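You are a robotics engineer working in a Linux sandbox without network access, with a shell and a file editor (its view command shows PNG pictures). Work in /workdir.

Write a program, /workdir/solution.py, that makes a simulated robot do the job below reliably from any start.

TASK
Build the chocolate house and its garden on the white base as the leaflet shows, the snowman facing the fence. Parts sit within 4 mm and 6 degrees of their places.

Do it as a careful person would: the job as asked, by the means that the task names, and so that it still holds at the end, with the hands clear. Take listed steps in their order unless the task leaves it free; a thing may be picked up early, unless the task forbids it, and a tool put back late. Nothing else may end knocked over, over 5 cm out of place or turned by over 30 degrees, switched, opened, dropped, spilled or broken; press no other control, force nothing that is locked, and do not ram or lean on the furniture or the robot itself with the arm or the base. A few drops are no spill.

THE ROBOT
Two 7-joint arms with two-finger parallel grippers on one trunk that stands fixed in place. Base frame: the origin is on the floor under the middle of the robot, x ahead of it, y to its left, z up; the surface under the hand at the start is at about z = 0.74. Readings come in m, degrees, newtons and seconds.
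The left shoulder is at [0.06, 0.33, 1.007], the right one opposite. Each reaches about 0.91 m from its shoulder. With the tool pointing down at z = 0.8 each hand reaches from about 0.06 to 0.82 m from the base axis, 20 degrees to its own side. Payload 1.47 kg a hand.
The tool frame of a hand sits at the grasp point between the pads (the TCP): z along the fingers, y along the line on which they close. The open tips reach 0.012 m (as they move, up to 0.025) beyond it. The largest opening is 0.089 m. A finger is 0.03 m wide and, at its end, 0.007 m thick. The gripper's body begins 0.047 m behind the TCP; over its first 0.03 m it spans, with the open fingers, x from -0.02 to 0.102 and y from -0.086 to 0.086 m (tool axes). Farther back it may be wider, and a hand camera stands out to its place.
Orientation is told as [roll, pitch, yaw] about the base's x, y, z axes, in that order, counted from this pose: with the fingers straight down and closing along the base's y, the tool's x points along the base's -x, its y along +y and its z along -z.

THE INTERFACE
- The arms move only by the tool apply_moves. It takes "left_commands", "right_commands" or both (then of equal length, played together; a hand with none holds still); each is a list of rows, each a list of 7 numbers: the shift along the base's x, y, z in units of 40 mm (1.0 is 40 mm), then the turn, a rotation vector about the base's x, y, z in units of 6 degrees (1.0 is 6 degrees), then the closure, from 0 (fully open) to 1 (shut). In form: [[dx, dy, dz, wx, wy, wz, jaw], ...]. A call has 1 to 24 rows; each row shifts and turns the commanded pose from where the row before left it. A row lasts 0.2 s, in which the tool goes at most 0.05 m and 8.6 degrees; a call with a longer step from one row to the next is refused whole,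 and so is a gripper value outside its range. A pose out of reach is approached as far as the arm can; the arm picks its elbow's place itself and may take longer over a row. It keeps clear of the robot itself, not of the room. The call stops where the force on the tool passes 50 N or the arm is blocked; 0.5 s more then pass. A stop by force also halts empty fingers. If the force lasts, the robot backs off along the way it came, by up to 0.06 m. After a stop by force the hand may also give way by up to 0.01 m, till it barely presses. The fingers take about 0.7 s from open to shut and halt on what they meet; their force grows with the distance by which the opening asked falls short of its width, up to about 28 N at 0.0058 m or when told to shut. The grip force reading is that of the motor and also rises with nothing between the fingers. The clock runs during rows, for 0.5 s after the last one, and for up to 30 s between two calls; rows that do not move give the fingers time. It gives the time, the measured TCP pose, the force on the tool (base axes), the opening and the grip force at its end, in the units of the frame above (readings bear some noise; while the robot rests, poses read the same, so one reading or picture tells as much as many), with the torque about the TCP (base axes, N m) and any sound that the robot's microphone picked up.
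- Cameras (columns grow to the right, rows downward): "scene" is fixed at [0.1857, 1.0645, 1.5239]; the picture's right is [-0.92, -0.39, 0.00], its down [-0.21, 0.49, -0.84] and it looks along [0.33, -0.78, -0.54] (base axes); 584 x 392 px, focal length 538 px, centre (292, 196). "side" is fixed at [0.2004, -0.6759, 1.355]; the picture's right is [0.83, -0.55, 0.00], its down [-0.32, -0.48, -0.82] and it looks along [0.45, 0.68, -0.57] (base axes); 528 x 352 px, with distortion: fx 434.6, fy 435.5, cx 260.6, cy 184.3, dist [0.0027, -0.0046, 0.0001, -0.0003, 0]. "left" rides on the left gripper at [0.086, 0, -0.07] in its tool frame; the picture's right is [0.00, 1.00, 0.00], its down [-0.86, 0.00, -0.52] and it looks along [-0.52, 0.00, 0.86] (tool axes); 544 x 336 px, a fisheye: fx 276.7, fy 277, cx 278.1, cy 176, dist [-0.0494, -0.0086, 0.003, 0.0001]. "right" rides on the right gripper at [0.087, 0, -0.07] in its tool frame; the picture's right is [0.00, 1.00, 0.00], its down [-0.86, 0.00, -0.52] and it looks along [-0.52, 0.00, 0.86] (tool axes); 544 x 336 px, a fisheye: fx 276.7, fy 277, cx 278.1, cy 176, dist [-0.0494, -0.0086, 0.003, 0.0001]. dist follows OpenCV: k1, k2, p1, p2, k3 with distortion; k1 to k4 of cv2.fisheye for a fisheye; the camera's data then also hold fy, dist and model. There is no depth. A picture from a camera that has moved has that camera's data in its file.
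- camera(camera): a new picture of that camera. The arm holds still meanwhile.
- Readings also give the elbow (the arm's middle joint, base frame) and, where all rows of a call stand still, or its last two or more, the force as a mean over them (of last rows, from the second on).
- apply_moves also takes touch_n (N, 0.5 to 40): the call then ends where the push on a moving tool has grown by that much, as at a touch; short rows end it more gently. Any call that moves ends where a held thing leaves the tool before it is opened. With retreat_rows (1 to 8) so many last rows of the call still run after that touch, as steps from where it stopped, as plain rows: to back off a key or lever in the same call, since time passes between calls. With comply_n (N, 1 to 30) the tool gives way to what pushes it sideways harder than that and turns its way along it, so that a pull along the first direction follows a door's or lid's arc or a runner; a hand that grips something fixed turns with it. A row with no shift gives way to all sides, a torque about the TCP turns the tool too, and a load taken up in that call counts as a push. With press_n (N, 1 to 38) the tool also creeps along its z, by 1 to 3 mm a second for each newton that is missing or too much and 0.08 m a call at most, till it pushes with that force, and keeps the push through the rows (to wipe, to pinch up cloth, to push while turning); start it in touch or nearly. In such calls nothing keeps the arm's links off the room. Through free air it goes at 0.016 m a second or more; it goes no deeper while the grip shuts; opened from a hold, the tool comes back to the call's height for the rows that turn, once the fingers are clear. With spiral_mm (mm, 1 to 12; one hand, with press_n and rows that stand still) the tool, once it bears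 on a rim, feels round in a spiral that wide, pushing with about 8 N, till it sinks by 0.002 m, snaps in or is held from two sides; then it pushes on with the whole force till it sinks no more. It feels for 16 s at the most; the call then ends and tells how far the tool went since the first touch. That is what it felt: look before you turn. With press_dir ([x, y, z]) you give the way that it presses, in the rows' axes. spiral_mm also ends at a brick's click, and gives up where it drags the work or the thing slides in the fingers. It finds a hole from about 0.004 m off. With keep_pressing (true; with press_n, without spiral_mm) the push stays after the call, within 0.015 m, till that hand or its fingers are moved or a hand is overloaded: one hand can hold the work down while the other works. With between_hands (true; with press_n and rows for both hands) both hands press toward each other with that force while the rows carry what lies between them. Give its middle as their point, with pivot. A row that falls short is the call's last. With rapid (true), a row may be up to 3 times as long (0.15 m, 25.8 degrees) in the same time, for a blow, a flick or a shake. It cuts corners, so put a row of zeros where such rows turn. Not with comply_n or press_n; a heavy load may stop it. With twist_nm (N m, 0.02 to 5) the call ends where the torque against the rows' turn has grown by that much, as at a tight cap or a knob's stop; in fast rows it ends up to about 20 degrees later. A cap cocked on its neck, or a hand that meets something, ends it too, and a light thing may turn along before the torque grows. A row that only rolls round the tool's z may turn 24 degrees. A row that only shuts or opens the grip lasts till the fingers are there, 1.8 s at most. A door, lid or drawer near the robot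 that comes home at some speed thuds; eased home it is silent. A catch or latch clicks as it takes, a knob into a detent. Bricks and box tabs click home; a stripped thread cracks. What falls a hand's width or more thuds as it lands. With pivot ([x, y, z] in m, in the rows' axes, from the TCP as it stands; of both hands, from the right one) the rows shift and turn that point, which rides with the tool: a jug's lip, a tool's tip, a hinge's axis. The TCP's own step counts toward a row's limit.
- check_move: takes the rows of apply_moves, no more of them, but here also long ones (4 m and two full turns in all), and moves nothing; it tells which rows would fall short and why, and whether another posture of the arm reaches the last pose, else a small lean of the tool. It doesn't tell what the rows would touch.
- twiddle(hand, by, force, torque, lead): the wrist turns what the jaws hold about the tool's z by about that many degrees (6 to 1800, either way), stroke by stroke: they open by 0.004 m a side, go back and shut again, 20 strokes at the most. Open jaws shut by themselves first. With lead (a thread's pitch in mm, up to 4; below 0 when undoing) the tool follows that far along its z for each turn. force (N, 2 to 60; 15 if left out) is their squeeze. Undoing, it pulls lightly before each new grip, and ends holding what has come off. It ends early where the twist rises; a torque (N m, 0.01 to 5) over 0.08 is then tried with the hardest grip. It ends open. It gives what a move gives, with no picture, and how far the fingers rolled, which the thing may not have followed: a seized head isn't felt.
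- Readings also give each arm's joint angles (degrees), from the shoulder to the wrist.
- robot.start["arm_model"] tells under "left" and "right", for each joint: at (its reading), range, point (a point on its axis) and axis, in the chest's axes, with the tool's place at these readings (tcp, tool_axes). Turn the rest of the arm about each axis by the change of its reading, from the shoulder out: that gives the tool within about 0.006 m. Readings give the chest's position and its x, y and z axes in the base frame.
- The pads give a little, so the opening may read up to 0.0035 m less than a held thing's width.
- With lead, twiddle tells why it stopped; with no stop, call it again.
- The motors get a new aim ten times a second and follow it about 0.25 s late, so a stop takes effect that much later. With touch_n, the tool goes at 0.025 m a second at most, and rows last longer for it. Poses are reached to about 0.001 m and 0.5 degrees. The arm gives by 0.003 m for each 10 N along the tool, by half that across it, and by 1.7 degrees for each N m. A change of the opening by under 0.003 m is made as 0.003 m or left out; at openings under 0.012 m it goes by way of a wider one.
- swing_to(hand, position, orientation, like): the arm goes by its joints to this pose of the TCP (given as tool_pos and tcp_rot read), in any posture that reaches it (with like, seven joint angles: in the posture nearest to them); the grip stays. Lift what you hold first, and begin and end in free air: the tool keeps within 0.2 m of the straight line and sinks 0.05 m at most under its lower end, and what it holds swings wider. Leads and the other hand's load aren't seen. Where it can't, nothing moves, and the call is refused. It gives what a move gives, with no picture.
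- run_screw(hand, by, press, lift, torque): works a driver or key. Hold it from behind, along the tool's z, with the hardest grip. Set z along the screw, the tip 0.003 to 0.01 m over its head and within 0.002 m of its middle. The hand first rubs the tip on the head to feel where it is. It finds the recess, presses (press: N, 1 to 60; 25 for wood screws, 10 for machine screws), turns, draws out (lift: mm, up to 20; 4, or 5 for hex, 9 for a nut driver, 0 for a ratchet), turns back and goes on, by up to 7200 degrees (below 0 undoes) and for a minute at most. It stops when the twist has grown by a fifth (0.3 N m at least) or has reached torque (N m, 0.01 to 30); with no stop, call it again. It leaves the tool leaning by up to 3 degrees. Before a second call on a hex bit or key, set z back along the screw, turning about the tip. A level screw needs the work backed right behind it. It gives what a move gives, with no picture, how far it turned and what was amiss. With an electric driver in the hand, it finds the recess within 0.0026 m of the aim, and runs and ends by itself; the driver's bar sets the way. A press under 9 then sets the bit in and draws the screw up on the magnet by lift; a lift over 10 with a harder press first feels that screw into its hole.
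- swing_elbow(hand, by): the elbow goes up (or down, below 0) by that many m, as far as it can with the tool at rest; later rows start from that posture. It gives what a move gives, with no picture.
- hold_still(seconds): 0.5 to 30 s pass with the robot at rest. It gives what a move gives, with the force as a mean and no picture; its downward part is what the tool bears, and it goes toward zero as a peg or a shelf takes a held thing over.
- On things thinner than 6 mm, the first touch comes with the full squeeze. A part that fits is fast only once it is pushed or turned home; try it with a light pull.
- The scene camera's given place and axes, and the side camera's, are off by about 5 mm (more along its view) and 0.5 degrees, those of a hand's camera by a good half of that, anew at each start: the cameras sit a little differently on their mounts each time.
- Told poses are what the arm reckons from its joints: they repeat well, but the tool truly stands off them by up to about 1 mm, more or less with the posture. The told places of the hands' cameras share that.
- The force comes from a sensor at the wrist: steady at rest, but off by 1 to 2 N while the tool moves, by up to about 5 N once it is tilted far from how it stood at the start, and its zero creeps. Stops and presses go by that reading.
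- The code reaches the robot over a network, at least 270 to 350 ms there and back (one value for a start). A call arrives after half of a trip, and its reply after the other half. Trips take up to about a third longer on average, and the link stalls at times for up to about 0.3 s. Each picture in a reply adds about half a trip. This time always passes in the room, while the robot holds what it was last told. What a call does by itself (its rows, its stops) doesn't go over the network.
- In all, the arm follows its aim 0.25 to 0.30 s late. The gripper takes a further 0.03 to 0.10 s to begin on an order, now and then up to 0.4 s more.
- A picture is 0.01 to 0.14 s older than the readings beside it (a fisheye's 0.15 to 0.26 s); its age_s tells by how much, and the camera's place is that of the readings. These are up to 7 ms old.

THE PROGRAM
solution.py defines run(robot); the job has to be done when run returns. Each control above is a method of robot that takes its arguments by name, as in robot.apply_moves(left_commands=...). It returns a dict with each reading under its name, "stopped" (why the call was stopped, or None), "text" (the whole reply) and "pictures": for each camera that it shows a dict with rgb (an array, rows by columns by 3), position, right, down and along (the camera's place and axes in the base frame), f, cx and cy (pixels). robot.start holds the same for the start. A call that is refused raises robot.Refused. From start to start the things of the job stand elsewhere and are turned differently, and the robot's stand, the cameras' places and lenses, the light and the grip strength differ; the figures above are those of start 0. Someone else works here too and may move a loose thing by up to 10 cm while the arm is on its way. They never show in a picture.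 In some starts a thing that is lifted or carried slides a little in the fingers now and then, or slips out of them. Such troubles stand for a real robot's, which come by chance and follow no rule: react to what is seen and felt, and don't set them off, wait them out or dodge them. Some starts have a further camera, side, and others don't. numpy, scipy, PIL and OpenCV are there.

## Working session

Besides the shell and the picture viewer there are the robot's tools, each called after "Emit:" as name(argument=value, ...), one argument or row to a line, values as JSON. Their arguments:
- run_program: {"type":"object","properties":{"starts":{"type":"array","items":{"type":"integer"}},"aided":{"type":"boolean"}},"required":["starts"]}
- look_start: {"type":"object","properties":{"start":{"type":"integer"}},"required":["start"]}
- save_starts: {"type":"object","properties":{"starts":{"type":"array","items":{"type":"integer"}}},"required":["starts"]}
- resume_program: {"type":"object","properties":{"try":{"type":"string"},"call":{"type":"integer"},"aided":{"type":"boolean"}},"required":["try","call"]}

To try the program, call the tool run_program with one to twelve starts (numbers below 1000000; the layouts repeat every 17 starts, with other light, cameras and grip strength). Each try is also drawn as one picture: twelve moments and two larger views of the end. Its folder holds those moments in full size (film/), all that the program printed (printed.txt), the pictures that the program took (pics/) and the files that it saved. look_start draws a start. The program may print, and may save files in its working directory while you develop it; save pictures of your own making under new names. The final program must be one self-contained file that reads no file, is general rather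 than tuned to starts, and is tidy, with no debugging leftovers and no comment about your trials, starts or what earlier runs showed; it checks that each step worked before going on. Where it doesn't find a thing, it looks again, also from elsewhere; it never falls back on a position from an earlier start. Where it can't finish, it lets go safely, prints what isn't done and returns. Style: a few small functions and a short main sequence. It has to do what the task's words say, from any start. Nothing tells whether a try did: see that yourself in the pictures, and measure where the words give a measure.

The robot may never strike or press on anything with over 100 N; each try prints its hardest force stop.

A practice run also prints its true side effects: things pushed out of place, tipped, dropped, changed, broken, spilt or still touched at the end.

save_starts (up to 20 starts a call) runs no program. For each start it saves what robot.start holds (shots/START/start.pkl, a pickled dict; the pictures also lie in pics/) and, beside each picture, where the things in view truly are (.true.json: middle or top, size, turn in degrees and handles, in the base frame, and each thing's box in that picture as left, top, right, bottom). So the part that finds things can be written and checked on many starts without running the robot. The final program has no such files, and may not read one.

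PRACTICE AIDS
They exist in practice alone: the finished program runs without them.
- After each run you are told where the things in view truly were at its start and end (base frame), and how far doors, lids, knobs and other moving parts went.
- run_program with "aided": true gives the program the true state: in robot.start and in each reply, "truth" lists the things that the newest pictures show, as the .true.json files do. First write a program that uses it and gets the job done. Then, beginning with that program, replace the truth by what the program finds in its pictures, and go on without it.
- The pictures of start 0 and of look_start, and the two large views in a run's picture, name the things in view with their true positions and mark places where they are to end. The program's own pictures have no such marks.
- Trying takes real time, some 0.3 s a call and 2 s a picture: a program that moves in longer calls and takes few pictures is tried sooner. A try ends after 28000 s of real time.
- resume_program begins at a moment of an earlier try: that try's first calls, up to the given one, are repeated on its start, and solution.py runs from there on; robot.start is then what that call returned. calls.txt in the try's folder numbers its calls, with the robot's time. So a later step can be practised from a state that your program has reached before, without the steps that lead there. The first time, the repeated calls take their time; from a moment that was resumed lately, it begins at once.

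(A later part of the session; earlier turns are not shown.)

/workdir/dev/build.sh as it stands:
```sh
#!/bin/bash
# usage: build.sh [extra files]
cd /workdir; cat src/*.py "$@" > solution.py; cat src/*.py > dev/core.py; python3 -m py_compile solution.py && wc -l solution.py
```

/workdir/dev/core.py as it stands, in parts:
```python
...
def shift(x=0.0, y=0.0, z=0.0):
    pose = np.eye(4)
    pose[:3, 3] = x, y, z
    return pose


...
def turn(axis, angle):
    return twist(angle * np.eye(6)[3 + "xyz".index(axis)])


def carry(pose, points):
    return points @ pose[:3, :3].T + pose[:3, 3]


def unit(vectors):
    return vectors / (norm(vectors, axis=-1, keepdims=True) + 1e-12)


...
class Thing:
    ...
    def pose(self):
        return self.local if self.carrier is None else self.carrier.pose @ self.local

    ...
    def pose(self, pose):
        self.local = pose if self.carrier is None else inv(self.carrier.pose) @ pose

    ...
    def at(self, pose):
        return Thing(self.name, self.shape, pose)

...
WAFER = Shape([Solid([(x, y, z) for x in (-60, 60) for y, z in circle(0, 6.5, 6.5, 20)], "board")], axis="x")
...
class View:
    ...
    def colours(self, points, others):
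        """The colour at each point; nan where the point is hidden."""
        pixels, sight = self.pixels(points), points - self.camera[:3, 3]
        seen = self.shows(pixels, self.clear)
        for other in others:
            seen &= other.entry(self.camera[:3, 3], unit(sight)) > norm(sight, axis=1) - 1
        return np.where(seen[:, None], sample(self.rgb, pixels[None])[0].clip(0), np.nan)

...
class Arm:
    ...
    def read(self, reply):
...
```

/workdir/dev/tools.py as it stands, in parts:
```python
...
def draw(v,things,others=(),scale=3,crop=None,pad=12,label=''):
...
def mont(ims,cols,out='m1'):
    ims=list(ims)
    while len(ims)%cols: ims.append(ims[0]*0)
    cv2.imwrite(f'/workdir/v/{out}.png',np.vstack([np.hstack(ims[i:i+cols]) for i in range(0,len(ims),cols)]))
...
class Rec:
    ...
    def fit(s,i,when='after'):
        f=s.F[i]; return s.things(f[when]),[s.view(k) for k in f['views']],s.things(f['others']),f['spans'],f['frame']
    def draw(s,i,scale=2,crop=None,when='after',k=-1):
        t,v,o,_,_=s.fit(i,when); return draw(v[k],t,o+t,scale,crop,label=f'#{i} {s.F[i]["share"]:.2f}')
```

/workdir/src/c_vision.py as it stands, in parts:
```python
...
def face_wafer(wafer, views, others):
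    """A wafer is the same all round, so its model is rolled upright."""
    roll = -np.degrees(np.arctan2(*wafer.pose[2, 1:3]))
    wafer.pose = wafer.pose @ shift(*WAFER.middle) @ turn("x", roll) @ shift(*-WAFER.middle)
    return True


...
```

```bash
cd /workdir; cat > /tmp/a.py <<'E'
from tools import *
for r in ('015_start3','015_start9','015_start0','015_start4','013_start9'):
    try: R=Rec(r)
    except Exception as e: print(r,e); continue
    last=None
    for i,v in enumerate(R.V):
        for t in v['truth'] or []:
            if t['name']=='snowman body' and (t['foot_top_z'],t['tilt'])!=last: last=(t['foot_top_z'],t['tilt']); print(r,i,v['t'],t['centre'],t['size'],t['foot_top_z'],t['tilt'])
E
dev/py /tmp/a.py; awk '/BUILD snowman.s body/{f=1} /BUILD snowman.s head/{f=0} f' runs/015_start3/log.txt | cut -c1-170 | grep -v "fit#" ; awk '/BUILD snowman.s body/{f=1} /BUILD snowman.s head/{f=0} f' runs/015_start9/log.txt | cut -c1-170 | grep -v "fit#"
```

```text
015_start3 0 0 [0.492, -0.29, 0.759] [0.035, 0.035, 0.039] [0.74, 0.779] 0
015_start3 64 537.9 [0.492, -0.289, 0.76] [0.035, 0.035, 0.039] [0.74, 0.779] 1
015_start3 65 542.1 [0.492, -0.289, 0.874] [0.035, 0.035, 0.039] [0.854, 0.893] 1
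015_start3 66 552.6 [0.537, 0.114, 0.885] [0.035, 0.035, 0.039] [0.865, 0.905] 1
015_start3 67 559.0 [0.536, 0.115, 0.789] [0.035, 0.035, 0.039] [0.769, 0.809] 1
015_start3 68 565.9 [0.537, 0.115, 0.768] [0.035, 0.035, 0.039] [0.749, 0.788] 1
015_start3 69 570.1 [0.536, 0.114, 0.766] [0.035, 0.035, 0.039] [0.747, 0.786] 0
015_start9 0 0 [0.538, -0.439, 0.759] [0.035, 0.035, 0.039] [0.74, 0.779] 0
015_start9 78 650.3 [0.537, -0.44, 0.76] [0.035, 0.035, 0.039] [0.74, 0.779] 1
015_start9 79 654.7 [0.538, -0.439, 0.874] [0.035, 0.035, 0.039] [0.854, 0.893] 1
015_start9 80 665.0 [0.344, -0.023, 0.885] [0.035, 0.035, 0.039] [0.866, 0.905] 1
015_start9 81 671.6 [0.345, -0.023, 0.789] [0.035, 0.035, 0.039] [0.77, 0.809] 1
015_start9 82 678.6 [0.345, -0.023, 0.768] [0.035, 0.035, 0.039] [0.749, 0.788] 1
015_start9 83 682.9 [0.345, -0.023, 0.766] [0.035, 0.035, 0.039] [0.747, 0.786] 0
015_start0 0 0 [0.758, -0.299, 0.759] [0.035, 0.035, 0.039] [0.74, 0.779] 0
015_start4 0 0 [0.662, -0.442, 0.759] [0.035, 0.035, 0.039] [0.74, 0.779] 0
013_start9 0 0 [0.538, -0.439, 0.759] [0.035, 0.035, 0.039] [0.74, 0.779] 0
013_start9 113 928.8 [0.538, -0.439, 0.76] [0.035, 0.035, 0.039] [0.74, 0.779] 1
013_start9 114 933.2 [0.538, -0.439, 0.873] [0.035, 0.035, 0.039] [0.854, 0.893] 1
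013_start9 115 943.2 [0.347, -0.023, 0.888] [0.035, 0.035, 0.039] [0.869, 0.908] 1
013_start9 116 950.0 [0.344, -0.023, 0.784] [0.035, 0.035, 0.039] [0.765, 0.804] 0
013_start9 117 956.9 [0.345, -0.023, 0.794] [0.035, 0.035, 0.039] [0.775, 0.814] 0
013_start9 118 966.2 [0.345, -0.022, 0.784] [0.035, 0.035, 0.039] [0.765, 0.804] 0
013_start9 126 1033.5 [0.345, -0.022, 0.784] [0.035, 0.035, 0.039] [0.764, 0.804] 1
013_start9 127 1040.1 [0.345, -0.022, 0.784] [0.035, 0.035, 0.039] [0.765, 0.804] 0
504 BUILD snowman's body after call 227
504 plan snowman's body right cost 0.32 hold 0 final  1.0s
532 approach True truth [-0.5 -0.7 -1.2] tilt 0 dyaw 58.1
538   grips True 33.6 mm 5.0 N
542   truth-held [ 1.2 -0.1  0.1] tilt 1 dyaw 27.9 w 33.6 sq 4.6
542 plan snowman's body right cost 0.05 hold 0 final held 0.1s
553   truth-held [-0.4  0.2  0.5] tilt 1 dyaw 27.6 w 33.6 sq 4.7
559   truth-held [-1.1  0.4 -0.1] tilt 1 dyaw 28.1 w 33.6 sq 4.6
562 aimed [ 0.22 -0.01 20.21 -0.01 -0.01  0.01]
566   truth-held [-0.6  0.8 -0.4] tilt 1 dyaw 28.1 w 33.6 sq 4.6
566 lowered True [ 0.34 -0.12 -1.1  -0.03 -0.01  0.02] [ 0.5 -0.1  0.3]
566 set [ 0.34 -0.12 -1.1  -0.03 -0.01  0.02]
570 placed [ 2.14 -0.09  0.    0.    0.   -0.  ] truth [-2.9 -0.6 -3.5] tilt 0 dyaw 27.1
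570 DONE snowman's body
624 BUILD snowman's body after call 285
624 plan snowman's body right cost 0.51 hold 0 final  0.7s
644 approach True truth [-0.3  0.2 -1.7] tilt 0 dyaw -59.2
650   grips True 32.8 mm 3.1 N
655   truth-held [ 0.5 -0.5  0.5] tilt 1 dyaw -74.2 w 32.8 sq 3.0
655 plan snowman's body right cost 0.43 hold 0 final held 0.1s
665   truth-held [ 0.4  0.7 -0.2] tilt 1 dyaw -74.5 w 32.8 sq 2.8
672   truth-held [ 0.1  0.3 -0.4] tilt 1 dyaw -74.5 w 32.8 sq 3.2
674 aimed [ 0.18  0.11 20.25  0.07 -0.19 -0.08]
679   truth-held [ 0.5  0.8 -0.2] tilt 1 dyaw -74.5 w 32.8 sq 2.8
679 lowered True [-0.21 -0.27 -1.06  0.05 -0.27 -0.07] [0.3 0.1 0.1]
679 set [-0.21 -0.27 -1.06  0.05 -0.27 -0.07]
683 placed [ 1.91 -0.32  0.    0.    0.   -0.  ] truth [-1.7  0.9 -3.3] tilt 0 dyaw -75.6
683 DONE snowman's body
```

```bash
cd /workdir; for s in 9 4; do awk '/BUILD wafer/{f=1} /BUILD snowman.s body/{f=0} f' runs/015_start$s/log.txt | cut -c1-150 | grep -v "fit#.*\(base\)" | head -42; done
```

```text
567 BUILD wafer after call 256
567 plan wafer right cost 1.64 hold 4 final  0.5s
570    call 257 apply_moves {} right hand out of reach, approached as far as the arm can: row 1 (row 1: the arm is stretched; short by 0.011 m and 0.0
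581    fit#187 tray 7 v [69] share 0.71 [ 0.18  0.54  0.    0.    0.   -0.16]
581    fit#188 tray 7 v [69] share 0.69 [ 0.14 -0.27 -0.39  0.    0.   -0.19]
581    fit#189 wafer 1 v [69] share 0.78 [ 0.03 -0.01  0.    0.    0.   -0.02]
591    fit#190 tray 7 v [70] share 0.78 [-0.66  0.44  0.    0.    0.    0.18]
591    fit#191 tray 7 v [70] share 0.78 [ 0.04 -0.05  0.16  0.    0.   -0.  ]
591    fit#192 wafer 1 v [70] share 0.62 [-0.19 -0.05  0.    0.    0.    0.14]
591    fit#193 tray 7 v [69, 70] share 0.76 [ 0.12 -0.03  0.    0.    0.    0.06]
591    fit#194 tray 7 v [69, 70] share 0.75 [ 0.02  0.01  0.08  0.    0.   -0.  ]
591    fit#195 wafer 1 v [69, 70] share 0.67 [ 0.6  -0.04  0.    0.    0.   -0.06]
591 approach True truth [30.1 -0.5 -0.5] tilt 90 dyaw 89.8
598   grips True 11.2 mm 2.4 N
603    fit#196 pads 1 v [72] share 0.22 [ 0.   -0.56  0.    0.05  0.   -0.05]
603   truth-held [29.6 -1.  -0.3] tilt 90 dyaw 90.0 w 11.2 sq 2.1
603 plan wafer right cost 1.04 hold 4 final held 0.1s
610    fit#197 pads 1 v [73] share 0.40 [ 0.    0.27  0.   -0.02  0.    0.01]
610   truth-held [29.3 -0.1  0.3] tilt 90 dyaw -89.6 w 11.2 sq 2.4
614    fit#200 pads 1 v [74] share 0.44 [ 0.   -0.08  0.    0.01 -0.   -0.02]
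614   truth-held [29.2 -0.8 -0.1] tilt 90 dyaw -89.6 w 11.2 sq 1.9
616 aimed [ 0.1  -0.06 20.16  0.08  0.05  0.06]
621 lowered True [-0.19  0.35 -0.44  0.08  0.05  0.06] [-0.3  0.2  0.7]
621 set [-0.19  0.35 -0.44  0.08  0.05  0.06]
624    fit#203 wafer 1 v [75] share 0.69 [ 0.37 -0.18  0.    0.    0.   -0.03]
624 placed [ 0.37 -0.18  0.    0.    0.   -0.03] truth [29.8 -0.4 -2.4] tilt 90 dyaw -89.5
624 DONE wafer
462 BUILD wafer after call 200
462 plan wafer right cost 1.77 hold 4 final  0.6s
475    fit#148 tray 7 v [55] share 0.71 [-0.09  0.18  0.    0.    0.   -0.04]
475    fit#149 tray 7 v [55] share 0.71 [-0.04 -0.04 -0.16  0.    0.   -0.01]
475    fit#150 wafer 1 v [55] share 0.73 [-0.08 -0.17  0.    0.    0.    0.11]
484    fit#151 tray 7 v [56] share 0.87 [ 0.28  0.1   0.    0.    0.   -0.05]
484    fit#152 tray 7 v [56] share 0.88 [-0.01  0.02 -0.06  0.    0.    0.  ]
484    fit#153 wafer 1 v [56] share 0.76 [-0.04  0.06  0.    0.    0.   -0.17]
484    fit#154 tray 7 v [55, 56] share 0.82 [-0.02 -0.05  0.    0.    0.    0.01]
484    fit#155 tray 7 v [55, 56] share 0.82 [ 0.01 -0.01  0.03  0.    0.    0.  ]
484    fit#156 wafer 1 v [55, 56] share 0.77 [-0.02 -0.01  0.    0.    0.    0.1 ]
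484 approach True truth [ 0.7  0.2 -0.2] tilt 90 dyaw -89.9
494   grips False 8.5 mm 10.3 N
498 TROUBLE in pick the wafer wasn't caught
498 plan wafer right cost 1.77 hold 1 final  0.8s
507    fit#157 tray 7 v [57] share 0.57 [-0.22 -0.14  0.    0.    0.   -0.07]
507    fit#158 tray 7 v [57] share 0.59 [-0.   -0.01  0.44  0.    0.    0.01]
507    fit#159 wafer 1 v [57] share 0.59 [0.37 0.54 0.   0.   0.   0.22]
516    fit#160 tray 7 v [58] share 0.81 [-0.36 -0.1   0.    0.    0.    0.12]
516    fit#161 tray 7 v [58] share 0.81 [ 0.02  0.03 -0.14  0.    0.   -0.  ]
516    fit#162 wafer 1 v [58] share 0.66 [ 0.14 -0.17  0.    0.    0.   -0.16]
516    fit#163 tray 7 v [57, 58] share 0.76 [ 0.05  0.06  0.    0.    0.   -0.03]
516    fit#164 tray 7 v [57, 58] share 0.76 [-0.  0.  0.  0.  0. -0.]
516    fit#165 wafer 1 v [57, 58] share 0.60 [ 0.06 -0.07  0.    0.    0.    0.03]
516 approach True truth [ 0.6 -0.9 -0.6] tilt 90 dyaw -90.0
524   grips False 11.2 mm 0.4 N
528 TROUBLE in pick the wafer wasn't caught
528 plan wafer right cost 1.78 hold 3 final  0.6s
536    fit#166 tray 7 v [59] share 0.60 [-0.07  0.55  0.    0.    0.    0.38]
536    fit#167 tray 7 v [59] share 0.70 [-0.24 -0.57 -1.22  0.    0.   -0.35]
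536    fit#168 wafer 1 v [59] share 0.72 [-0.77  0.08  0.    0.    0.    0.11]
545    fit#169 tray 7 v [60] share 0.72 [ 1.15  1.53  0.    0.    0.   -0.08]
545    fit#170 tray 7 v [60] share 0.78 [-0.97 -1.22  1.2   0.    0.    0.11]
545    fit#171 wafer 1 v [60] share 0.63 [ 0.93  1.3   0.    0.    0.   -0.31]
545    fit#172 tray 7 v [59, 60] share 0.71 [-0.04 -0.12  0.    0.    0.    0.01]
545    fit#173 tray 7 v [59, 60] share 0.72 [-0.07 -0.06  0.18  0.    0.   -0.01]
545    fit#174 wafer 1 v [59, 60] share 0.62 [ 0.85  0.24  0.    0.    0.   -0.04]
545 approach True truth [-0.2 -0.7 -0.7] tilt 90 dyaw -89.8
554   grips False 10.4 mm 0.7 N
557 TROUBLE in pick the wafer wasn't caught
557 plan wafer right cost 1.79 hold 2 final  0.6s
566    fit#175 tray 7 v [61] share 0.74 [ 0.01 -0.19  0.    0.    0.   -0.01]
```

```bash
cd /workdir; cat > /tmp/a.py <<'E'
from tools import *
R=Rec('015_start9'); Q=Rec('015_start4')
ims=[R.draw(i,2,(500,440)) for i in (189,192,196,200,203)]+[Q.draw(153,2,(500,440))]
mont(ims,3)
E
dev/py /tmp/a.py
```

```text
(no output)
```

View /workdir/v/m1.png

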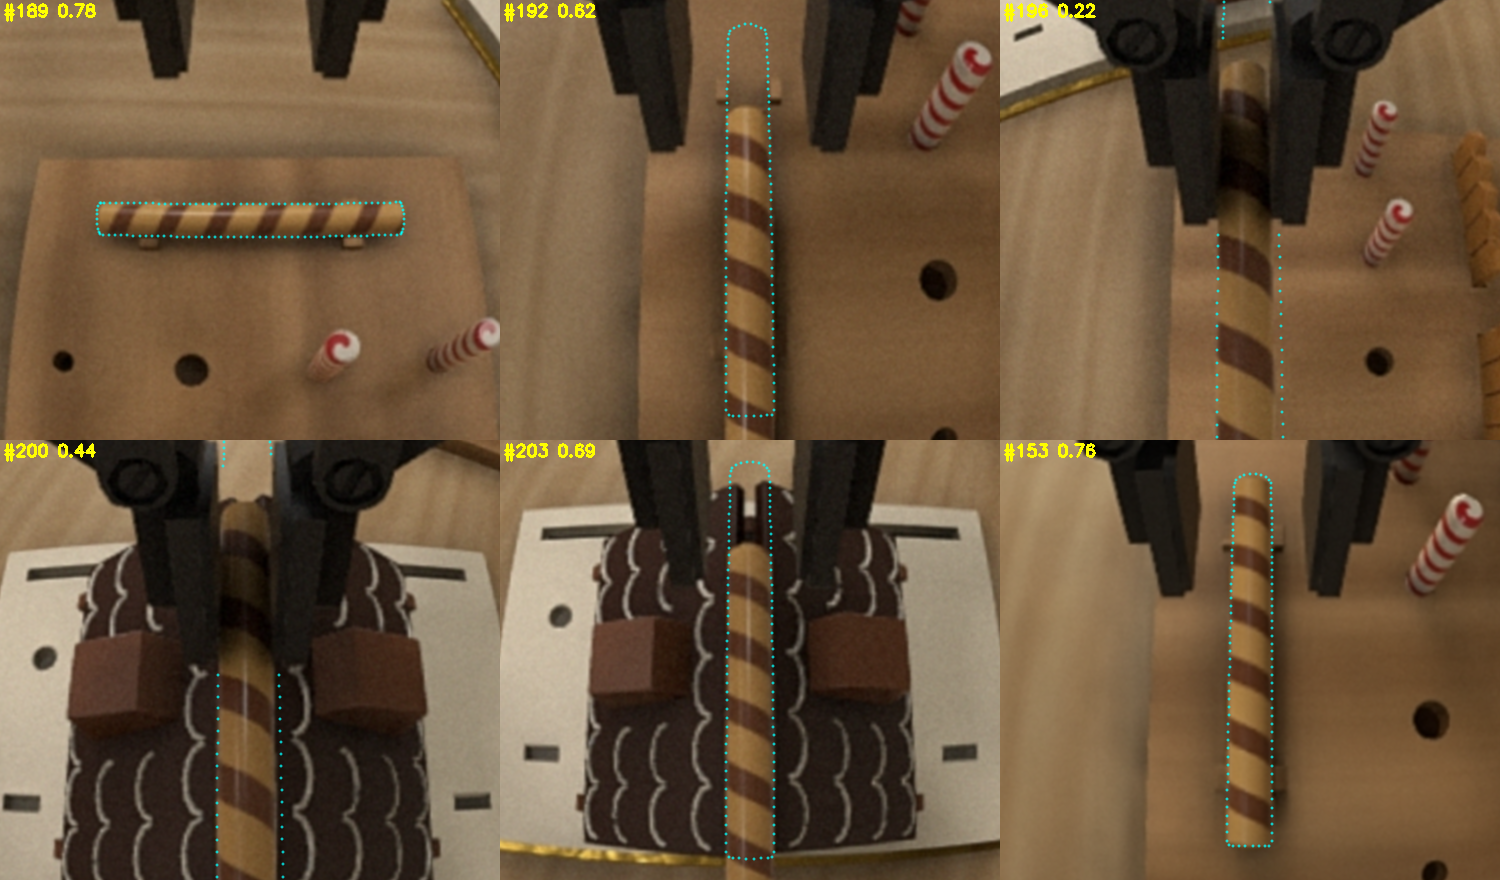

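```bash
cd /workdir; cat > dev/t_waf.py <<'E'
from tools import *
def stripes(wafer, views, others, period=19):
    along = np.arange(-170, 171.0); strength=0
    for view in views:
        toward = unit((carry(inv(wafer.pose), view.camera[:3, 3]) - WAFER.middle) * (0, 1, 1))
        line = carry(wafer.pose, np.outer(along, (1, 0, 0)) + WAFER.middle + 6.5 * toward)
        level = np.log(view.colours(line, [o for o in others if o is not wafer])[:, 1] + 8)
        wave = np.nan_to_num(level - (np.roll(level, 9) + np.roll(level, -9)) / 2).clip(-0.5, 0.5)
        strength = strength + abs(np.convolve(wave * np.exp(2j * np.pi * along / period), np.ones(114) / 114, "same"))/len(views)
    strength=ndimage.gaussian_filter1d(strength,4)
    return along[strength.argmax()], strength.max()
if __name__=='__main__':
  for r in ('015_start9','015_start4','015_start3','015_start0'):
    R=Rec(r); n=0
    for i,f in enumerate(R.F):
        if f['after'] and len(f['after'])==1 and f['after'][0][0]=='wafer' and n<9:
            t,v,o,_,_=R.fit(i); w=t[0]; tr=[x for x in v[-1].r['truth'] or [] if x['name']=='wafer roll']
            if not tr: continue
            n+=1; e=(np.array(tr[0]['centre'])*1e3-w.middle)@w.pose[:3,:3]
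            d,s=stripes(w,v,o); alt=[stripes(w,v,o,p)[1] for p in (18,20)]
            off=w.at(w.pose@shift(0,25,0)); s0=stripes(off,v,o)[1]
            w.pose=w.pose@shift(d); sh=fit(w,v,o+[w],(9,0,0,0,0,0)); sh=fit(w,v,o+[w],(1,1,0,0,0,1)); e2=(np.array(tr[0]['centre'])*1e3-w.middle)@w.pose[:3,:3]
            print(r[-1],i,f['views'],'err',e.round(0),'d',d,'s %.2f'%s,np.round(alt,2),'beside %.2f'%s0,'after',e2.round(1),'%.2f'%sh)
E
dev/py dev/t_waf.py
```

```text
9 189 [69] err [ 0. -0. -0.] d 2.0 s 0.30 [0.27 0.24] beside 0.02 after [ 0.3 -0.1 -0.2] 0.78
9 192 [70] err [31. -1. -0.] d 31.0 s 0.29 [0.26 0.23] beside 0.02 after [ 1.  -0.5 -0.4] 0.80
9 195 [69, 70] err [30. -0. -0.] d 15.0 s 0.27 [0.25 0.23] beside 0.02 after [13.4 -0.5 -0.5] 0.70
9 196 [72] err [30. -1. -0.] d 28.0 s 0.28 [0.25 0.25] beside 0.09 after [ 9.  -1.  -0.3] 0.36
9 197 [73] err [29. -0.  0.] d 33.0 s 0.26 [0.25 0.22] beside 0.05 after [0.2 0.  0.3] 0.52
9 200 [74] err [29. -1. -0.] d 32.0 s 0.28 [0.26 0.23] beside 0.04 after [-0.2 -0.2 -0.1] 0.76
9 203 [75] err [30. -0. -2.] d 12.0 s 0.29 [0.28 0.22] beside 0.07 after [ 8.7 -0.4 -2.4] 0.86
4 150 [55] err [ 1.  0. -0.] d 3.0 s 0.30 [0.26 0.24] beside 0.03 after [ 0.9  0.3 -0.3] 0.72
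4 153 [56] err [ 1.  0. -0.] d 4.0 s 0.30 [0.27 0.24] beside 0.02 after [ 0.7  0.1 -0.2] 0.76
4 156 [55, 56] err [ 1.  0. -0.] d 4.0 s 0.30 [0.27 0.24] beside 0.03 after [ 0.7  0.2 -0.2] 0.77
4 159 [57] err [ 1. -1. -1.] d 4.0 s 0.29 [0.27 0.23] beside 0.03 after [ 2.6 -1.2 -0.7] 0.59
4 162 [58] err [ 1. -1. -1.] d -2.0 s 0.29 [0.27 0.23] beside 0.02 after [-3.  -0.9 -0.6] 0.70
4 165 [57, 58] err [ 1. -1. -1.] d 1.0 s 0.29 [0.27 0.23] beside 0.02 after [ 0.6 -0.9 -0.6] 0.60
4 168 [59] err [2. 1. 1.] d 3.0 s 0.30 [0.26 0.24] beside 0.03 after [1.9 1.  0.7] 0.71
4 171 [60] err [ 1. -1. -1.] d -2.0 s 0.29 [0.27 0.22] beside 0.02 after [-2.2 -0.6 -0.5] 0.62
4 174 [59, 60] err [-0. -1. -1.] d 0.0 s 0.29 [0.28 0.22] beside 0.02 after [-0.5 -0.7 -0.7] 0.61
3 146 [55] err [-1. -0. -0.] d 2.0 s 0.29 [0.26 0.24] beside 0.03 after [-0.6 -0.1 -0.5] 0.77
3 149 [56] err [-0. -0. -1.] d 2.0 s 0.30 [0.28 0.24] beside 0.06 after [-0.3 -0.2 -1.3] 0.77
3 152 [55, 56] err [-0. -0. -1.] d 2.0 s 0.30 [0.27 0.23] beside 0.05 after [-0.4 -0.3 -1.1] 0.77
3 153 [58] err [ 0. -0.  0.] d 6.0 s 0.27 [0.23 0.22] beside 0.14 after [ 0.2 -1.5  0.3] 0.46
3 154 [59] err [ 1. -0. -0.] d 19.0 s 0.22 [0.19 0.19] beside 0.11 after [-12.7  -1.5  -0.2] 0.46
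3 157 [60] err [ 1. -1. -1.] d 11.0 s 0.21 [0.18 0.17] beside 0.06 after [-10.6  -0.4  -0.5] 0.40
3 160 [61] err [ 1. -0. -2.] d 5.0 s 0.29 [0.29 0.22] beside 0.06 after [-4.9 -0.2 -2.1] 0.87
0 133 [48] err [ 0.  0. -0.] d 2.0 s 0.28 [0.25 0.21] beside 0.06 after [ 0.2  0.3 -0.1] 0.72
0 136 [49] err [ 0.  1. -0.] d 4.0 s 0.30 [0.27 0.24] beside 0.06 after [ 0.3  0.5 -0.1] 0.80
0 139 [48, 49] err [ 0.  0. -0.] d 3.0 s 0.29 [0.26 0.23] beside 0.06 after [ 0.1  0.4 -0.1] 0.77
0 142 [50] err [ 0. -1. -0.] d 0.0 s 0.30 [0.27 0.24] beside 0.06 after [ 0.1 -0.7 -0. ] 0.55
0 145 [51] err [-0. -1. -0.] d -2.0 s 0.30 [0.28 0.23] beside 0.02 after [-2.  -0.7 -0.3] 0.66
0 148 [50, 51] err [-0. -1. -0.] d -1.0 s 0.30 [0.27 0.23] beside 0.03 after [-0.2 -0.7 -0.2] 0.59
0 151 [52] err [ 1. -1.  0.] d 0.0 s 0.30 [0.27 0.24] beside 0.06 after [ 0.7 -0.6  0.1] 0.67
0 154 [53] err [ 1. -0. -0.] d 4.0 s 0.29 [0.27 0.23] beside 0.01 after [ 0.6 -0.4 -0.1] 0.64
0 157 [52, 53] err [ 0. -1. -0.] d 2.0 s 0.29 [0.27 0.24] beside 0.04 after [ 0.4 -0.6 -0.1] 0.55
```

```bash
cd /workdir; for s in 0 4 2 6; do echo == $s; grep SEQ runs/016_start$s/log.txt | grep -v " 11.1 \| 13.4 " | cut -d' ' -f3- | sed 's/\[ */[/; s/  */ /g' | cut -c1-90; done | head -150 | awk '{printf "%s%s",$0,(NR%2?"   ||   ":"\n")}'
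```

```text
== 0   ||   wafer 12.05 12.2/0.1@1.3 | 12.2/0.4 | up 13.0/0.0 | [-1.1 -1.5 0.5]
wafer 12.05 12.2/0.2@1.3 | 12.2/0.5 | up 12.2/0.1 | [-1.1 -1.5 0.5]   ||   wafer 12.05 11.9/0.7@1.4 | 11.9/1.1 | up 11.9/0.8 | [-0.1 -0.5 4.5]
wafer 12.05 12.2/0.9@1.3 | 12.2/0.7 | up 11.9/0.7 | [-0.1 -1.5 2.5]   ||   wafer 12.05 12.2/0.9@1.3 | 12.2/0.7 | up 12.2/0.7 | [-0.1 -0.5 3.5]
wafer 12.05 12.2/0.1@1.3 | 12.2/0.4 | up 12.2/0.6 | [-0.1 -1.5 3.5]   ||   wafer 11.6 11.9/1.4@1.3 | 11.9/1.1 | up 11.9/1.3 | [-0.1 -0.5 4.5]
wafer 11.6 11.9/0.7@1.3 | 11.9/0.6 | up 11.9/0.9 | [-0.1 -2.5 3.5]   ||   wafer 11.6 11.9/0.6@1.3 | 11.9/0.1 | up 12.2/0.3 | [-0.1 -0.5 4.5]
wafer 11.6 11.5/1.4@1.3 | 11.5/1.1 | up 11.5/1.2 | [-1.1 -1.5 4.5]   ||   wafer 11.6 11.9/0.7@1.3 | 11.9/0.8 | up 11.9/0.6 | [-1.1 -0.5 3.5]
wafer 11.6 11.9/0.5@1.3 | 11.9/0.8 | up 11.9/0.2 | [-1.1 -1.5 3.5]   ||   wafer 12.05 11.9/0.1@1.3 | 11.9/0.0 | up 11.9/0.0 | [-1.1 -0.5 -0.5]
 body 34 33.8/0.7@1.3 | 33.8/0.4 | up 33.8/0.2 | [0.2 -1.4 3.1]   ||    body 34 33.8/0.4@1.3 | 33.8/0.1 | up 33.8/0.0 | [0.2 -1.4 0.1]
 body 34 33.8/0.1@1.3 | 33.8/0.1 | up 33.8/0.0 | [0.6 -0.5 0.1]   ||    body 33 33.1/0.7@1.3 | 33.1/0.5 | up 33.1/0.6 | [-0.2 -2.3 3.1]
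 body 33 33.5/0.5@1.3 | 33.5/0.6 | up 33.5/0.4 | [-0.3 -0.1 3.1]   ||    body 33 33.5/0.4@1.3 | 33.5/0.1 | up 33.5/0.4 | [-0.2 -2.3 3.1]
 body 33 33.1/1.1@1.3 | 33.1/1.1 | up 33.1/1.2 | [1. 0.4 3.1] ti   ||    body 33 33.1/0.9@1.3 | 33.1/0.5 | up 33.1/0.5 | [0.2 -1.4 3.1]
 body 32.2 32.8/1.6@1.9 | 32.8/0.8 | up 32.8/1.1 | [0.6 -0.5 4.1]   ||    body 32.2 32.8/0.9@1.3 | 32.8/0.8 | up 32.8/0.5 | [0.2 -1.4 4.1]
 body 32.2 32.8/1.4@1.3 | 32.8/1.3 | up 32.8/1.5 | [1. 0.4 3.1] ti   ||    body 32.2 32.8/0.9@1.3 | 32.8/0.9 | up 32.8/1.3 | [1.1 -1.8 3.1]
 body 32.2 32.8/2.1@1.3 | 32.8/1.6 | up 32.8/2.0 | [1.5 -0.9 4.1]   ||    body 34 34.6/0.1@1.3 | 34.6/0.1 | up 34.6/0.0 | [1.5 -0.9 0.1]
 head 15 15.5/0.3@1.3 | 15.5/0.6 | up 15.5/0.1 |    ||    head 15 15.1/2.1@1.7 | 15.1/1.7 | up 15.1/1.3 | 
 head 15 15.5/0.8@1.3 | 15.5/0.7 | up 15.5/0.8 |    ||    head 14.2 14.4/19.7@1.4 | 14.8/1.2 | up! 14.8/0.4 | 
 head 14.2 14.8/2.1@1.5 | 14.4/2.0 | up 14.4/1.7 |    ||    head 14.2 14.4/3.1@1.5 | 14.4/3.1 | up 14.4/2.9 | 
 head 14.2 14.8/0.9@1.3 | 14.8/1.2 | up 14.8/1.0 |    ||    head 14.2 14.8/0.2@1.3 | 14.8/0.8 | up 14.8/0.4 | 
 head 15 14.0/3.3@1.5 | 14.0/2.7 | up 14.0/2.8 |    ||   == 4
wafer 12.05 12.0/0.8@1.4 | 12.0/0.8 | up 12.0/0.7 | [0.6 0.1 3.6] ti   ||   wafer 12.05 12.3/0.6@1.3 | 12.3/0.7 | up 12.3/1.4 | [0.6 1.1 4.6] ti
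wafer 12.05 12.7/1.0@1.4 | 12.7/0.9 | up 12.7/0.7 | [0.6 0.1 4.6] ti   ||   wafer 12.05 12.0/0.6@1.4 | 12.0/0.8 | up 12.0/1.2 | [0.6 1.1 4.6] ti
wafer 12.05 12.3/0.8@1.3 | 12.3/0.8 | up 12.3/0.8 | [0.6 0.1 2.6] ti   ||   wafer 12.05 12.3/0.2@1.4 | 12.3/0.4 | up 12.3/1.2 | [0.6 2.1 3.6] ti
wafer 11.6 12.0/1.0@1.3 | 12.0/1.0 | up 12.0/0.7 | [0.6 -0.9 2.6]   ||   wafer 11.6 9.6/20.2@1.3 | 11.6/0.1 | up! 11.6/0.0 | [0.6 1.1 -0.4]
wafer 11.6 11.6/0.0@1.3 | 11.6/0.1 | up 11.6/0.0 | [0.6 0.1 -0.4]   ||   wafer 11.6 11.6/0.0@1.4 | 11.6/0.1 | up 11.6/0.2 | [0.6 1.1 -0.4]
wafer 11.6 11.6/0.2@1.3 | 11.6/0.0 | up 11.6/0.1 | [0.6 0.1 -0.4]   ||   wafer 11.6 11.6/0.0@1.3 | 11.6/0.1 | up 11.6/0.1 | [0.6 0.1 -0.4]
wafer 12.05 12.3/0.2@1.4 | 12.3/0.0 | up 12.3/0.1 | [0.6 -0.9 -0.4]   ||    body 34 34.5/0.6@1.4 | 34.5/0.6 | up 34.5/0.0 | [-0.1 0.3 -0. ]
 body 34 34.5/0.1@1.4 | 34.5/0.0 | up 34.5/0.0 | [-0.1 0.3 -0. ]   ||    body 34 34.5/0.1@1.3 | 34.5/0.0 | up 34.5/0.0 | [0.3 1.2 -0. ]
 body 33 34.1/0.1@1.4 | 34.1/0.9 | up 33.5/0.8 | [0.8 -0.1 3. ]   ||    body 33 33.5/1.3@1.3 | 33.5/1.1 | up 33.5/1.5 | [-0.3 2.5 3. ]
 body 33 33.5/0.7@1.4 | 33.5/0.7 | up 33.5/0.7 | [0.8 -0.1 3. ]   ||    body 33 33.5/0.4@1.4 | 33.5/0.8 | up 33.5/0.0 | [0.3 1.2 3. ] ti
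 body 33 33.1/1.7@1.7 | 33.1/1.0 | up 33.1/1.7 | [0.8 -0.1 4. ]   ||    body 32.2 33.1/2.1@1.3 | 33.1/2.1 | up 33.1/2.2 | [0.3 1.2 3. ] ti
 body 32.2 32.8/3.0@1.3 | 32.8/2.1 | up 32.8/1.5 | [0.8 -0.1 4. ]   ||    body 32.2 32.8/1.6@2.0 | 32.8/1.5 | up 32.8/1.3 | [0.3 1.2 3. ] ti
 body 32.2 32.8/2.5@1.3 | 32.8/2.1 | up 32.8/2.0 | [0.8 -0.1 3. ]   ||    body 32.2 33.1/1.2@1.3 | 33.1/1.1 | up 33.1/1.1 | [0.7 2.1 3. ] ti
 body 34 34.1/0.1@1.3 | 34.1/0.1 | up 34.1/0.0 | [0.8 -0.1 -1. ]   ||    head 15 15.6/1.7@1.3 | 15.6/2.2 | up 15.6/2.0 | 
 head 15 15.6/2.9@1.3 | 15.6/2.1 | up 15.6/2.5 |    ||    head 15 16.0/0.9@1.3 | 16.0/0.9 | up 16.0/1.0 | 
 head 14.2 15.6/3.7@1.4 | 15.6/3.9 | up 15.6/3.8 |    ||    head 14.2 15.6/2.8@1.4 | 15.6/2.6 | up 15.6/3.0 | 
 head 14.2 15.6/2.8@1.3 | 15.6/2.7 | up 15.6/3.1 |    ||    head 14.2 15.6/3.0@1.3 | 15.6/3.0 | up 15.6/2.8 | 
 head 14.2 15.6/2.8@1.3 | 15.6/2.9 | up 15.6/2.7 |    ||    head 15 15.6/2.4@1.4 | 15.6/1.8 | up 15.6/2.2 | 
== 2   ||   wafer 12.05 12.0/0.3@1.4 | 12.0/0.6 | up 12.0/1.2 | [0.1 -1.5 4.9]
wafer 12.05 12.0/0.9@1.3 | 12.0/0.7 | up 12.4/0.8 | [0.1 -0.5 4.9]   ||   wafer 12.05 12.4/0.2@1.3 | 12.4/0.6 | up 12.4/0.2 | [0.1 -1.5 3.9]
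wafer 12.05 12.4/0.6@1.3 | 12.4/0.5 | up 12.4/0.1 | [0.1 -0.5 2.9]   ||   wafer 12.05 12.0/0.4@1.3 | 11.5/0.4 | up 12.0/0.6 | [-0.9 -2.6 4.9]
wafer 12.05 12.0/1.1@1.4 | 12.0/0.3 | up 12.0/0.4 | [0.1 -0.5 4.9]   ||   wafer 11.6 11.5/0.9@1.3 | 11.5/1.3 | up 11.5/1.3 | [-0.9 -1.6 4.9]
wafer 11.6 12.0/1.1@1.3 | 12.0/0.4 | up 12.0/1.2 | [0.1 -0.5 5.9]   ||   wafer 11.6 12.4/0.8@1.3 | 12.0/1.2 | up 12.0/0.0 | [0.1 -1.5 5.9]
wafer 11.6 11.5/1.4@1.3 | 11.5/0.9 | up 11.5/1.6 | [0.1 -0.5 4.9]   ||   wafer 11.6 12.0/0.9@1.3 | 12.0/0.8 | up 12.0/1.0 | [0.1 -1.5 4.9]
wafer 11.6 12.0/0.5@1.3 | 12.0/0.1 | up 12.0/0.0 | [0.1 -0.5 5.9]   ||   wafer 12.05 12.4/0.0@1.3 | 12.4/0.0 | up 12.4/0.1 | [0.1 -1.5 0.9]
 body 34 34.5/0.5@1.3 | 34.5/1.0 | up 34.5/0.8 | [-1. 0.6 3.3]   ||    body 34 34.5/0.8@1.3 | 34.5/1.0 | up 34.5/0.5 | [-1.3 1.6 3.3]
 body 34 34.7/0.4@1.3 | 34.7/0.0 | up 34.5/0.1 | [-0.4 1.9 3.3]   ||    body 33 34.0/2.1@1.5 | 34.0/2.3 | up 34.0/1.8 | [-1. 0.6 3.3]
 body 33 34.0/1.4@1.9 | 34.0/2.0 | up 34.0/2.5 | [-1.3 1.6 4.3]   ||    body 33 34.0/1.8@1.3 | 34.0/2.0 | up 34.0/2.4 | [-1.3 1.6 3.3]
 body 33 34.0/1.4@1.9 | 34.0/1.3 | up 34.0/1.7 | [-1.3 1.6 3.3]   ||    body 33 34.0/2.0@1.5 | 34.0/2.4 | up 34.0/2.5 | [-1. 0.6 3.3]
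 body 32.2 33.6/2.4@1.9 | 34.0/3.2 | up 34.0/2.3 | [-1.6 2.6 4.3]   ||    body 32.2 34.0/3.0@1.4 | 34.0/3.1 | up 34.0/2.6 | [-2.3 1.3 3.3]
 body 32.2 34.0/2.5@1.3 | 34.0/2.4 | up 34.0/2.9 | [-1.6 2.6 4.3]   ||    body 32.2 34.0/2.9@1.5 | 34.0/3.1 | up 33.6/2.3 | [-2.3 1.3 2.3]
 body 32.2 33.6/2.5@1.3 | 33.6/2.1 | up 33.6/2.6 | [-1.6 2.6 4.3]   ||    body 34 34.5/0.4@1.3 | 34.5/0.6 | up 34.5/0.0 | [-2.3 1.3 4.3]
 head 15 15.6/0.5@1.3 | 15.6/0.3 | up 15.6/0.4 |    ||    head 15 15.6/0.3@1.3 | 15.6/0.2 | up 15.6/0.2 | 
 head 15 15.6/0.0@1.3 | 15.6/0.1 | up 15.6/0.1 |    ||    head 14.2 14.5/27.1@1.3 | 14.7/0.9 | up! 14.7/1.1 | 
 head 14.2 14.5/1.2@1.3 | 14.5/1.5 | up 14.5/1.5 |    ||    head 14.2 14.7/0.5@1.4 | 14.7/0.6 | up 14.7/1.0 | 
 head 14.2 14.5/2.2@1.3 | 14.5/2.1 | up 14.5/1.9 |    ||    head 14.2 14.7/1.0@1.3 | 14.7/1.2 | up 14.7/0.1 | 
 head 15 14.7/0.1@1.4 | 14.7/0.0 | up 14.7/0.0 |    ||   == 6
wafer 12.05 12.6/0.9@1.2 | 12.6/0.9 | up 12.6/1.2 | [-1.4 2.4 5.2]   ||   wafer 12.05 12.9/0.3@1.3 | 12.9/0.4 | up 12.6/0.4 | [-1.4 2.4 3.2]
wafer 12.05 12.9/0.4@1.2 | 12.9/0.4 | up 12.6/0.2 | [-1.4 1.4 0.2]   ||   wafer 12.05 12.6/1.4@1.3 | 12.6/1.0 | up 12.6/1.0 | [-1.4 1.4 4.2]
wafer 12.05 12.6/0.8@1.2 | 12.6/0.4 | up 12.6/0.4 | [-1.4 1.4 2.2]   ||   wafer 12.05 12.6/0.2@1.2 | 12.6/0.8 | up 12.6/0.6 | [-1.4 2.4 2.2]
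wafer 11.6 11.8/0.8@1.2 | 11.8/0.4 | up 11.8/1.4 | [-1.4 0.4 4.2]   ||   wafer 11.6 11.5/1.2@1.3 | 11.5/1.0 | up 11.5/1.2 | [-1.4 2.4 5.2]
wafer 11.6 11.8/0.6@1.2 | 11.8/0.4 | up 11.8/0.7 | [-1.4 1.4 4.2]   ||   wafer 11.6 11.5/0.5@1.2 | 11.5/0.8 | up 11.5/1.6 | [-1.4 1.4 5.2]
wafer 11.6 11.8/0.2@1.2 | 11.8/0.8 | up 11.8/1.1 | [-1.4 0.4 4.2]   ||   wafer 11.6 11.5/0.8@1.3 | 11.5/1.3 | up 11.5/1.8 | [-1.4 1.4 3.2]
wafer 12.05 11.8/0.1@1.4 | 11.8/0.1 | up 11.8/0.1 | [-1.4 1.4 0.2]   ||    body 34 34.0/0.7@1.2 | 34.0/0.0 | up 34.0/0.6 | [0.4 -2.3 4.4]
 body 34 34.0/0.3@1.2 | 34.0/0.1 | up 34.0/0.0 | [-0.6 -2. -0.6]   ||    body 34 34.0/0.0@1.2 | 34.0/0.0 | up 34.0/0.0 | [0.4 -2.3 0.4]
 body 33 33.7/0.7@1.3 | 33.7/0.5 | up 33.7/0.4 | [-0.6 -2. 3.4]   ||    body 33 33.7/1.0@1.2 | 33.7/0.3 | up 33.7/0.6 | [0.7 -1.4 4.4]
 body 33 33.3/1.0@1.2 | 33.3/1.6 | up 33.3/1.4 | [-0.6 -2. 4.4]   ||    body 33 33.7/0.6@1.2 | 33.7/0.4 | up 33.7/0.2 | [0.7 -1.4 4.4]
 body 33 33.7/0.2@1.2 | 33.7/0.2 | up 33.7/0.3 | [-0.6 -2. 4.4]   ||    body 32.2 32.6/12.0@1.3 | 33.3/1.4 | up! 33.3/1.6 | [1.6 -1.7 1.4]
 body 32.2 33.3/1.9@1.3 | 33.3/1.5 | up 33.3/1.5 | [-0.6 -2. 3.4]   ||    body 32.2 33.3/1.9@1.3 | 33.3/2.1 | up 33.3/1.3 | [0.4 -2.3 3.4]
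 body 32.2 33.3/2.7@1.2 | 33.3/1.8 | up 33.3/2.6 | [-0.6 -2. 3.4]   ||    body 32.2 33.3/2.2@1.3 | 33.3/1.8 | up 33.3/2.7 | [1.6 -1.7 4.4]
 body 34 33.7/0.1@1.2 | 33.7/0.1 | up 33.7/0.1 | [0.4 -2.3 -0.6]   ||    head 15 15.5/2.2@1.2 | 15.5/1.6 | up 15.5/1.5 | 
 head 15 15.5/2.1@1.3 | 15.5/2.1 | up 15.5/1.9 |    ||    head 15 15.5/1.6@1.3 | 15.5/1.9 | up 15.5/2.0 | 
 head 14.2 15.9/2.6@1.2 | 15.9/2.0 | up 15.9/2.4 |    ||    head 14.2 15.5/2.2@1.2 | 15.5/1.8 | up 15.5/2.3 | 
 head 14.2 15.9/2.4@1.3 | 15.9/1.6 | up 15.9/1.7 |    ||    head 14.2 15.5/2.0@1.2 | 15.5/2.5 | up 15.5/1.6 | 
 head 14.2 15.9/1.9@1.2 | 15.9/2.3 | up 15.9/2.5 |    ||    head 15 15.9/1.7@1.2 | 15.9/1.3 | up 15.9/0.5 | 
```

```bash
cd /workdir; for f in runs/01[345]_start*/log.txt; do awk '/BUILD/{k=$3 $4} /fit#.* pads /{for(i=1;i<=NF;i++) if($i=="share") print k,$(i+1)}' $f; done | sed 's/after//' | sort | awk '{a[$1]=a[$1]" "$2} END{for(k in a) print k,a[k]}' | sed 's/ 0\./ /g' | cut -c1-330
```

```text
0.86      
0.77          
0.68              
0.59         
gable  64 67 68 70 72 73 73 74 75 75 76 76 77 78 78 79 81 81 82 82 82 86 86 91
0.87    
0.78            
0.69                     
0.20  
0.97  
0.88     
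0.79            
0.30  
0.21   
0.89  
0.40  
0.31   
0.22  
0.04  
snowman'sbody  62 70 70 74 75 76 85 90
0.50     
0.32   
0.14   
0.60       
0.51    
0.42     
0.33    
0.70             
0.61        
0.52     
0.43    
0.34   
0.16  
0.80                
0.71         
0.62            
0.53       
0.44        
0.35   
0.26  
0.90    
0.81            
0.72            
0.63               
0.54         
0.45    
0.36  
0.18    
0.09  
wafer  22 40 44 49 51 54 54 60 63
0.91      
0.82   
0.73            
0.64       
0.55          
0.46     
0.37   
0.19  
roof  37 44 48 51 51 52 52 54 56 56 58 60 63 63 66 66 71 73 75 77 80 81 83 83 85 86 90 90 91 96
0.92     
0.83   
0.74               
0.65      
0.56              
0.47       
0.29  
snowman'shead  64 65 69 69 70 70 72 81
0.84      
0.75          
0.66           
0.57       
0.48   
0.39  
0.94    
0.85     
0.76            
0.67            
0.58          
0.49        
```

```bash
cd /workdir; python3 - <<'E'
import re
def sub(f,a,b,c=1):
    s=open(f).read(); assert a in s,(f,a); open(f,'w').write(s.replace(a,b) if c==0 else s.replace(a,b,c))
sub('src/c_vision.py','''    """A wafer is the same all round, so its model is rolled upright."""
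    roll = -np.degrees(np.arctan2(*wafer.pose[2, 1:3]))
    wafer.pose = wafer.pose @ shift(*WAFER.middle) @ turn("x", roll) @ shift(*-WAFER.middle)
    return True
''','''    """Roll a wafer's model upright, and slide it along to where the pictures show its stripes."""
    roll = -np.degrees(np.arctan2(*wafer.pose[2, 1:3]))
    wafer.pose = wafer.pose @ shift(*WAFER.middle) @ turn("x", roll) @ shift(*-WAFER.middle)
    along, striped = np.arange(-170, 171), 0.0
    for view in views:
        toward = unit((carry(inv(wafer.pose), view.camera[:3, 3]) - WAFER.middle) * (0, 1, 1))
        line = carry(wafer.pose, np.outer(along, (1, 0, 0)) + WAFER.middle + 6.5 * toward)
        level = np.log(view.colours(line, [])[:, 1] + 8)
        ripple = (level - (np.roll(level, 9) + np.roll(level, -9)) / 2).clip(-0.5, 0.5)
        wave = np.convolve(np.nan_to_num(ripple) * np.exp(2j * np.pi * along / 19), np.ones(38) / 38, "same")
        striped += np.convolve(abs(wave) - 0.15 * np.isfinite(ripple), np.ones(114) / 114, "same") / len(views)
    best = (striped - abs(along) / 1500).argmax()
    if striped[best] > 0.02 and abs(along[best]) > 8:
        wafer.pose = wafer.pose @ shift(along[best])
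        fit(wafer, views, others, (8, 0, 0, 0, 0, 0))
    return striped[best] > 0.02
''')
E
dev/build.sh; cat > dev/t_waf.py <<'E'
from tools import *
for r in ('015_start9','015_start4','015_start3','015_start0'):
    R=Rec(r); n=0
    for i,f in enumerate(R.F):
        if f['after'] and len(f['after'])==1 and f['after'][0][0]=='wafer' and n<7:
            t,v,o,_,_=R.fit(i); w=t[0]; tr=[x for x in v[-1].r['truth'] or [] if x['name']=='wafer roll']
            if not tr: continue
            n+=1; err=lambda w:((np.array(tr[0]['centre'])*1e3-w.middle)@w.pose[:3,:3])[0]; out=[]; e=err(w)
            for d in (0,-60,-15,15,60):
                x=w.at(w.pose@shift(e+d)); s=face_wafer(x,v,o); out.append('%d %5.1f'%(s,err(x)))
            print(r[-1],i,f['views'],' | '.join(out),[face_wafer(w.at(w.pose@shift(0,y,0)),v,o) for y in (-25,25)])
E
dev/py dev/t_waf.py
```

```text
1370 solution.py
9 189 [69] 1   0.0 | 1   0.4 | 1   0.4 | 1 -15.0 | 1   0.3 [np.False_, np.False_]
9 192 [70] 1   0.0 | 1  -0.7 | 1  -0.7 | 1 -15.0 | 1 -18.6 [np.False_, np.False_]
9 195 [69, 70] 1   0.0 | 1  11.4 | 1  15.0 | 1   1.2 | 1   1.2 [np.False_, np.False_]
9 196 [72] 1   0.0 | 1  14.2 | 1  15.0 | 1 -15.0 | 1 -19.3 [np.False_, np.False_]
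9 197 [73] 1  -8.7 | 1  -8.7 | 1  -8.7 | 1 -15.0 | 1 -12.3 [np.True_, np.False_]
9 200 [74] 1 -11.2 | 1 -11.2 | 1 -11.2 | 1 -15.0 | 1 -11.2 [np.False_, np.False_]
9 203 [75] 1  -0.0 | 1   8.7 | 1  15.0 | 1 -15.0 | 1 -16.4 [np.False_, np.False_]
4 150 [55] 1   0.0 | 1   0.9 | 1   0.9 | 1 -15.0 | 1 -16.4 [np.False_, np.False_]
4 153 [56] 1   0.0 | 1   0.7 | 1   0.7 | 1 -15.0 | 1 -18.8 [np.False_, np.False_]
4 156 [55, 56] 1  -0.0 | 1   0.7 | 1   0.7 | 1 -15.0 | 1 -18.4 [np.False_, np.False_]
4 159 [57] 1  -0.0 | 1   2.6 | 1   2.6 | 1 -15.0 | 1 -16.7 [np.False_, np.False_]
4 162 [58] 1   0.0 | 1   0.7 | 1  15.0 | 1  -3.0 | 1  -3.0 [np.False_, np.False_]
4 165 [57, 58] 1  -0.0 | 1   0.6 | 1   0.6 | 1   3.1 | 1   3.1 [np.False_, np.False_]
4 168 [59] 1   0.0 | 1   1.9 | 1   1.9 | 1   1.9 | 1   1.9 [np.False_, np.False_]
3 146 [55] 1   0.0 | 1  -0.5 | 1  -0.5 | 1 -15.0 | 1  -0.6 [np.False_, np.False_]
3 149 [56] 1   0.0 | 1  -0.3 | 1  -0.3 | 1 -15.0 | 1 -12.9 [np.False_, np.False_]
3 152 [55, 56] 1  -0.0 | 1  -0.4 | 1  -0.4 | 1 -15.0 | 1 -19.9 [np.False_, np.False_]
3 153 [58] 1   0.0 | 1   0.1 | 1   0.1 | 1 -15.0 | 1  -7.8 [np.False_, np.True_]
3 154 [59] 1  -0.0 | 1 -10.5 | 1 -10.5 | 1 -15.0 | 1 -60.0 [np.False_, np.False_]
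3 157 [60] 1  -0.0 | 1   0.4 | 1   0.4 | 1 -15.0 | 1 -60.0 [np.False_, np.False_]
3 160 [61] 1   0.0 | 1  -4.9 | 1  -4.9 | 1 -15.0 | 1 -15.9 [np.False_, np.False_]
0 133 [48] 1  -0.0 | 1   0.2 | 1   0.2 | 1 -15.0 | 1   0.2 [np.False_, np.False_]
0 136 [49] 1  -0.0 | 1   0.3 | 1   0.3 | 1 -15.0 | 1   0.3 [np.False_, np.False_]
0 139 [48, 49] 1  -0.0 | 1   0.1 | 1   0.1 | 1 -15.0 | 1 -16.4 [np.False_, np.False_]
0 142 [50] 1  -0.0 | 1   0.1 | 1   0.1 | 1 -15.0 | 1   0.2 [np.False_, np.False_]
0 145 [51] 1  -0.0 | 1   7.7 | 1  15.0 | 1  -2.0 | 1  -2.0 [np.False_, np.False_]
0 148 [50, 51] 1   0.0 | 1  -0.2 | 1  -0.2 | 1   1.3 | 1   1.3 [np.False_, np.False_]
0 151 [52] 1  -0.0 | 1   0.7 | 1   0.7 | 1 -15.0 | 1   0.6 [np.False_, np.False_]
```

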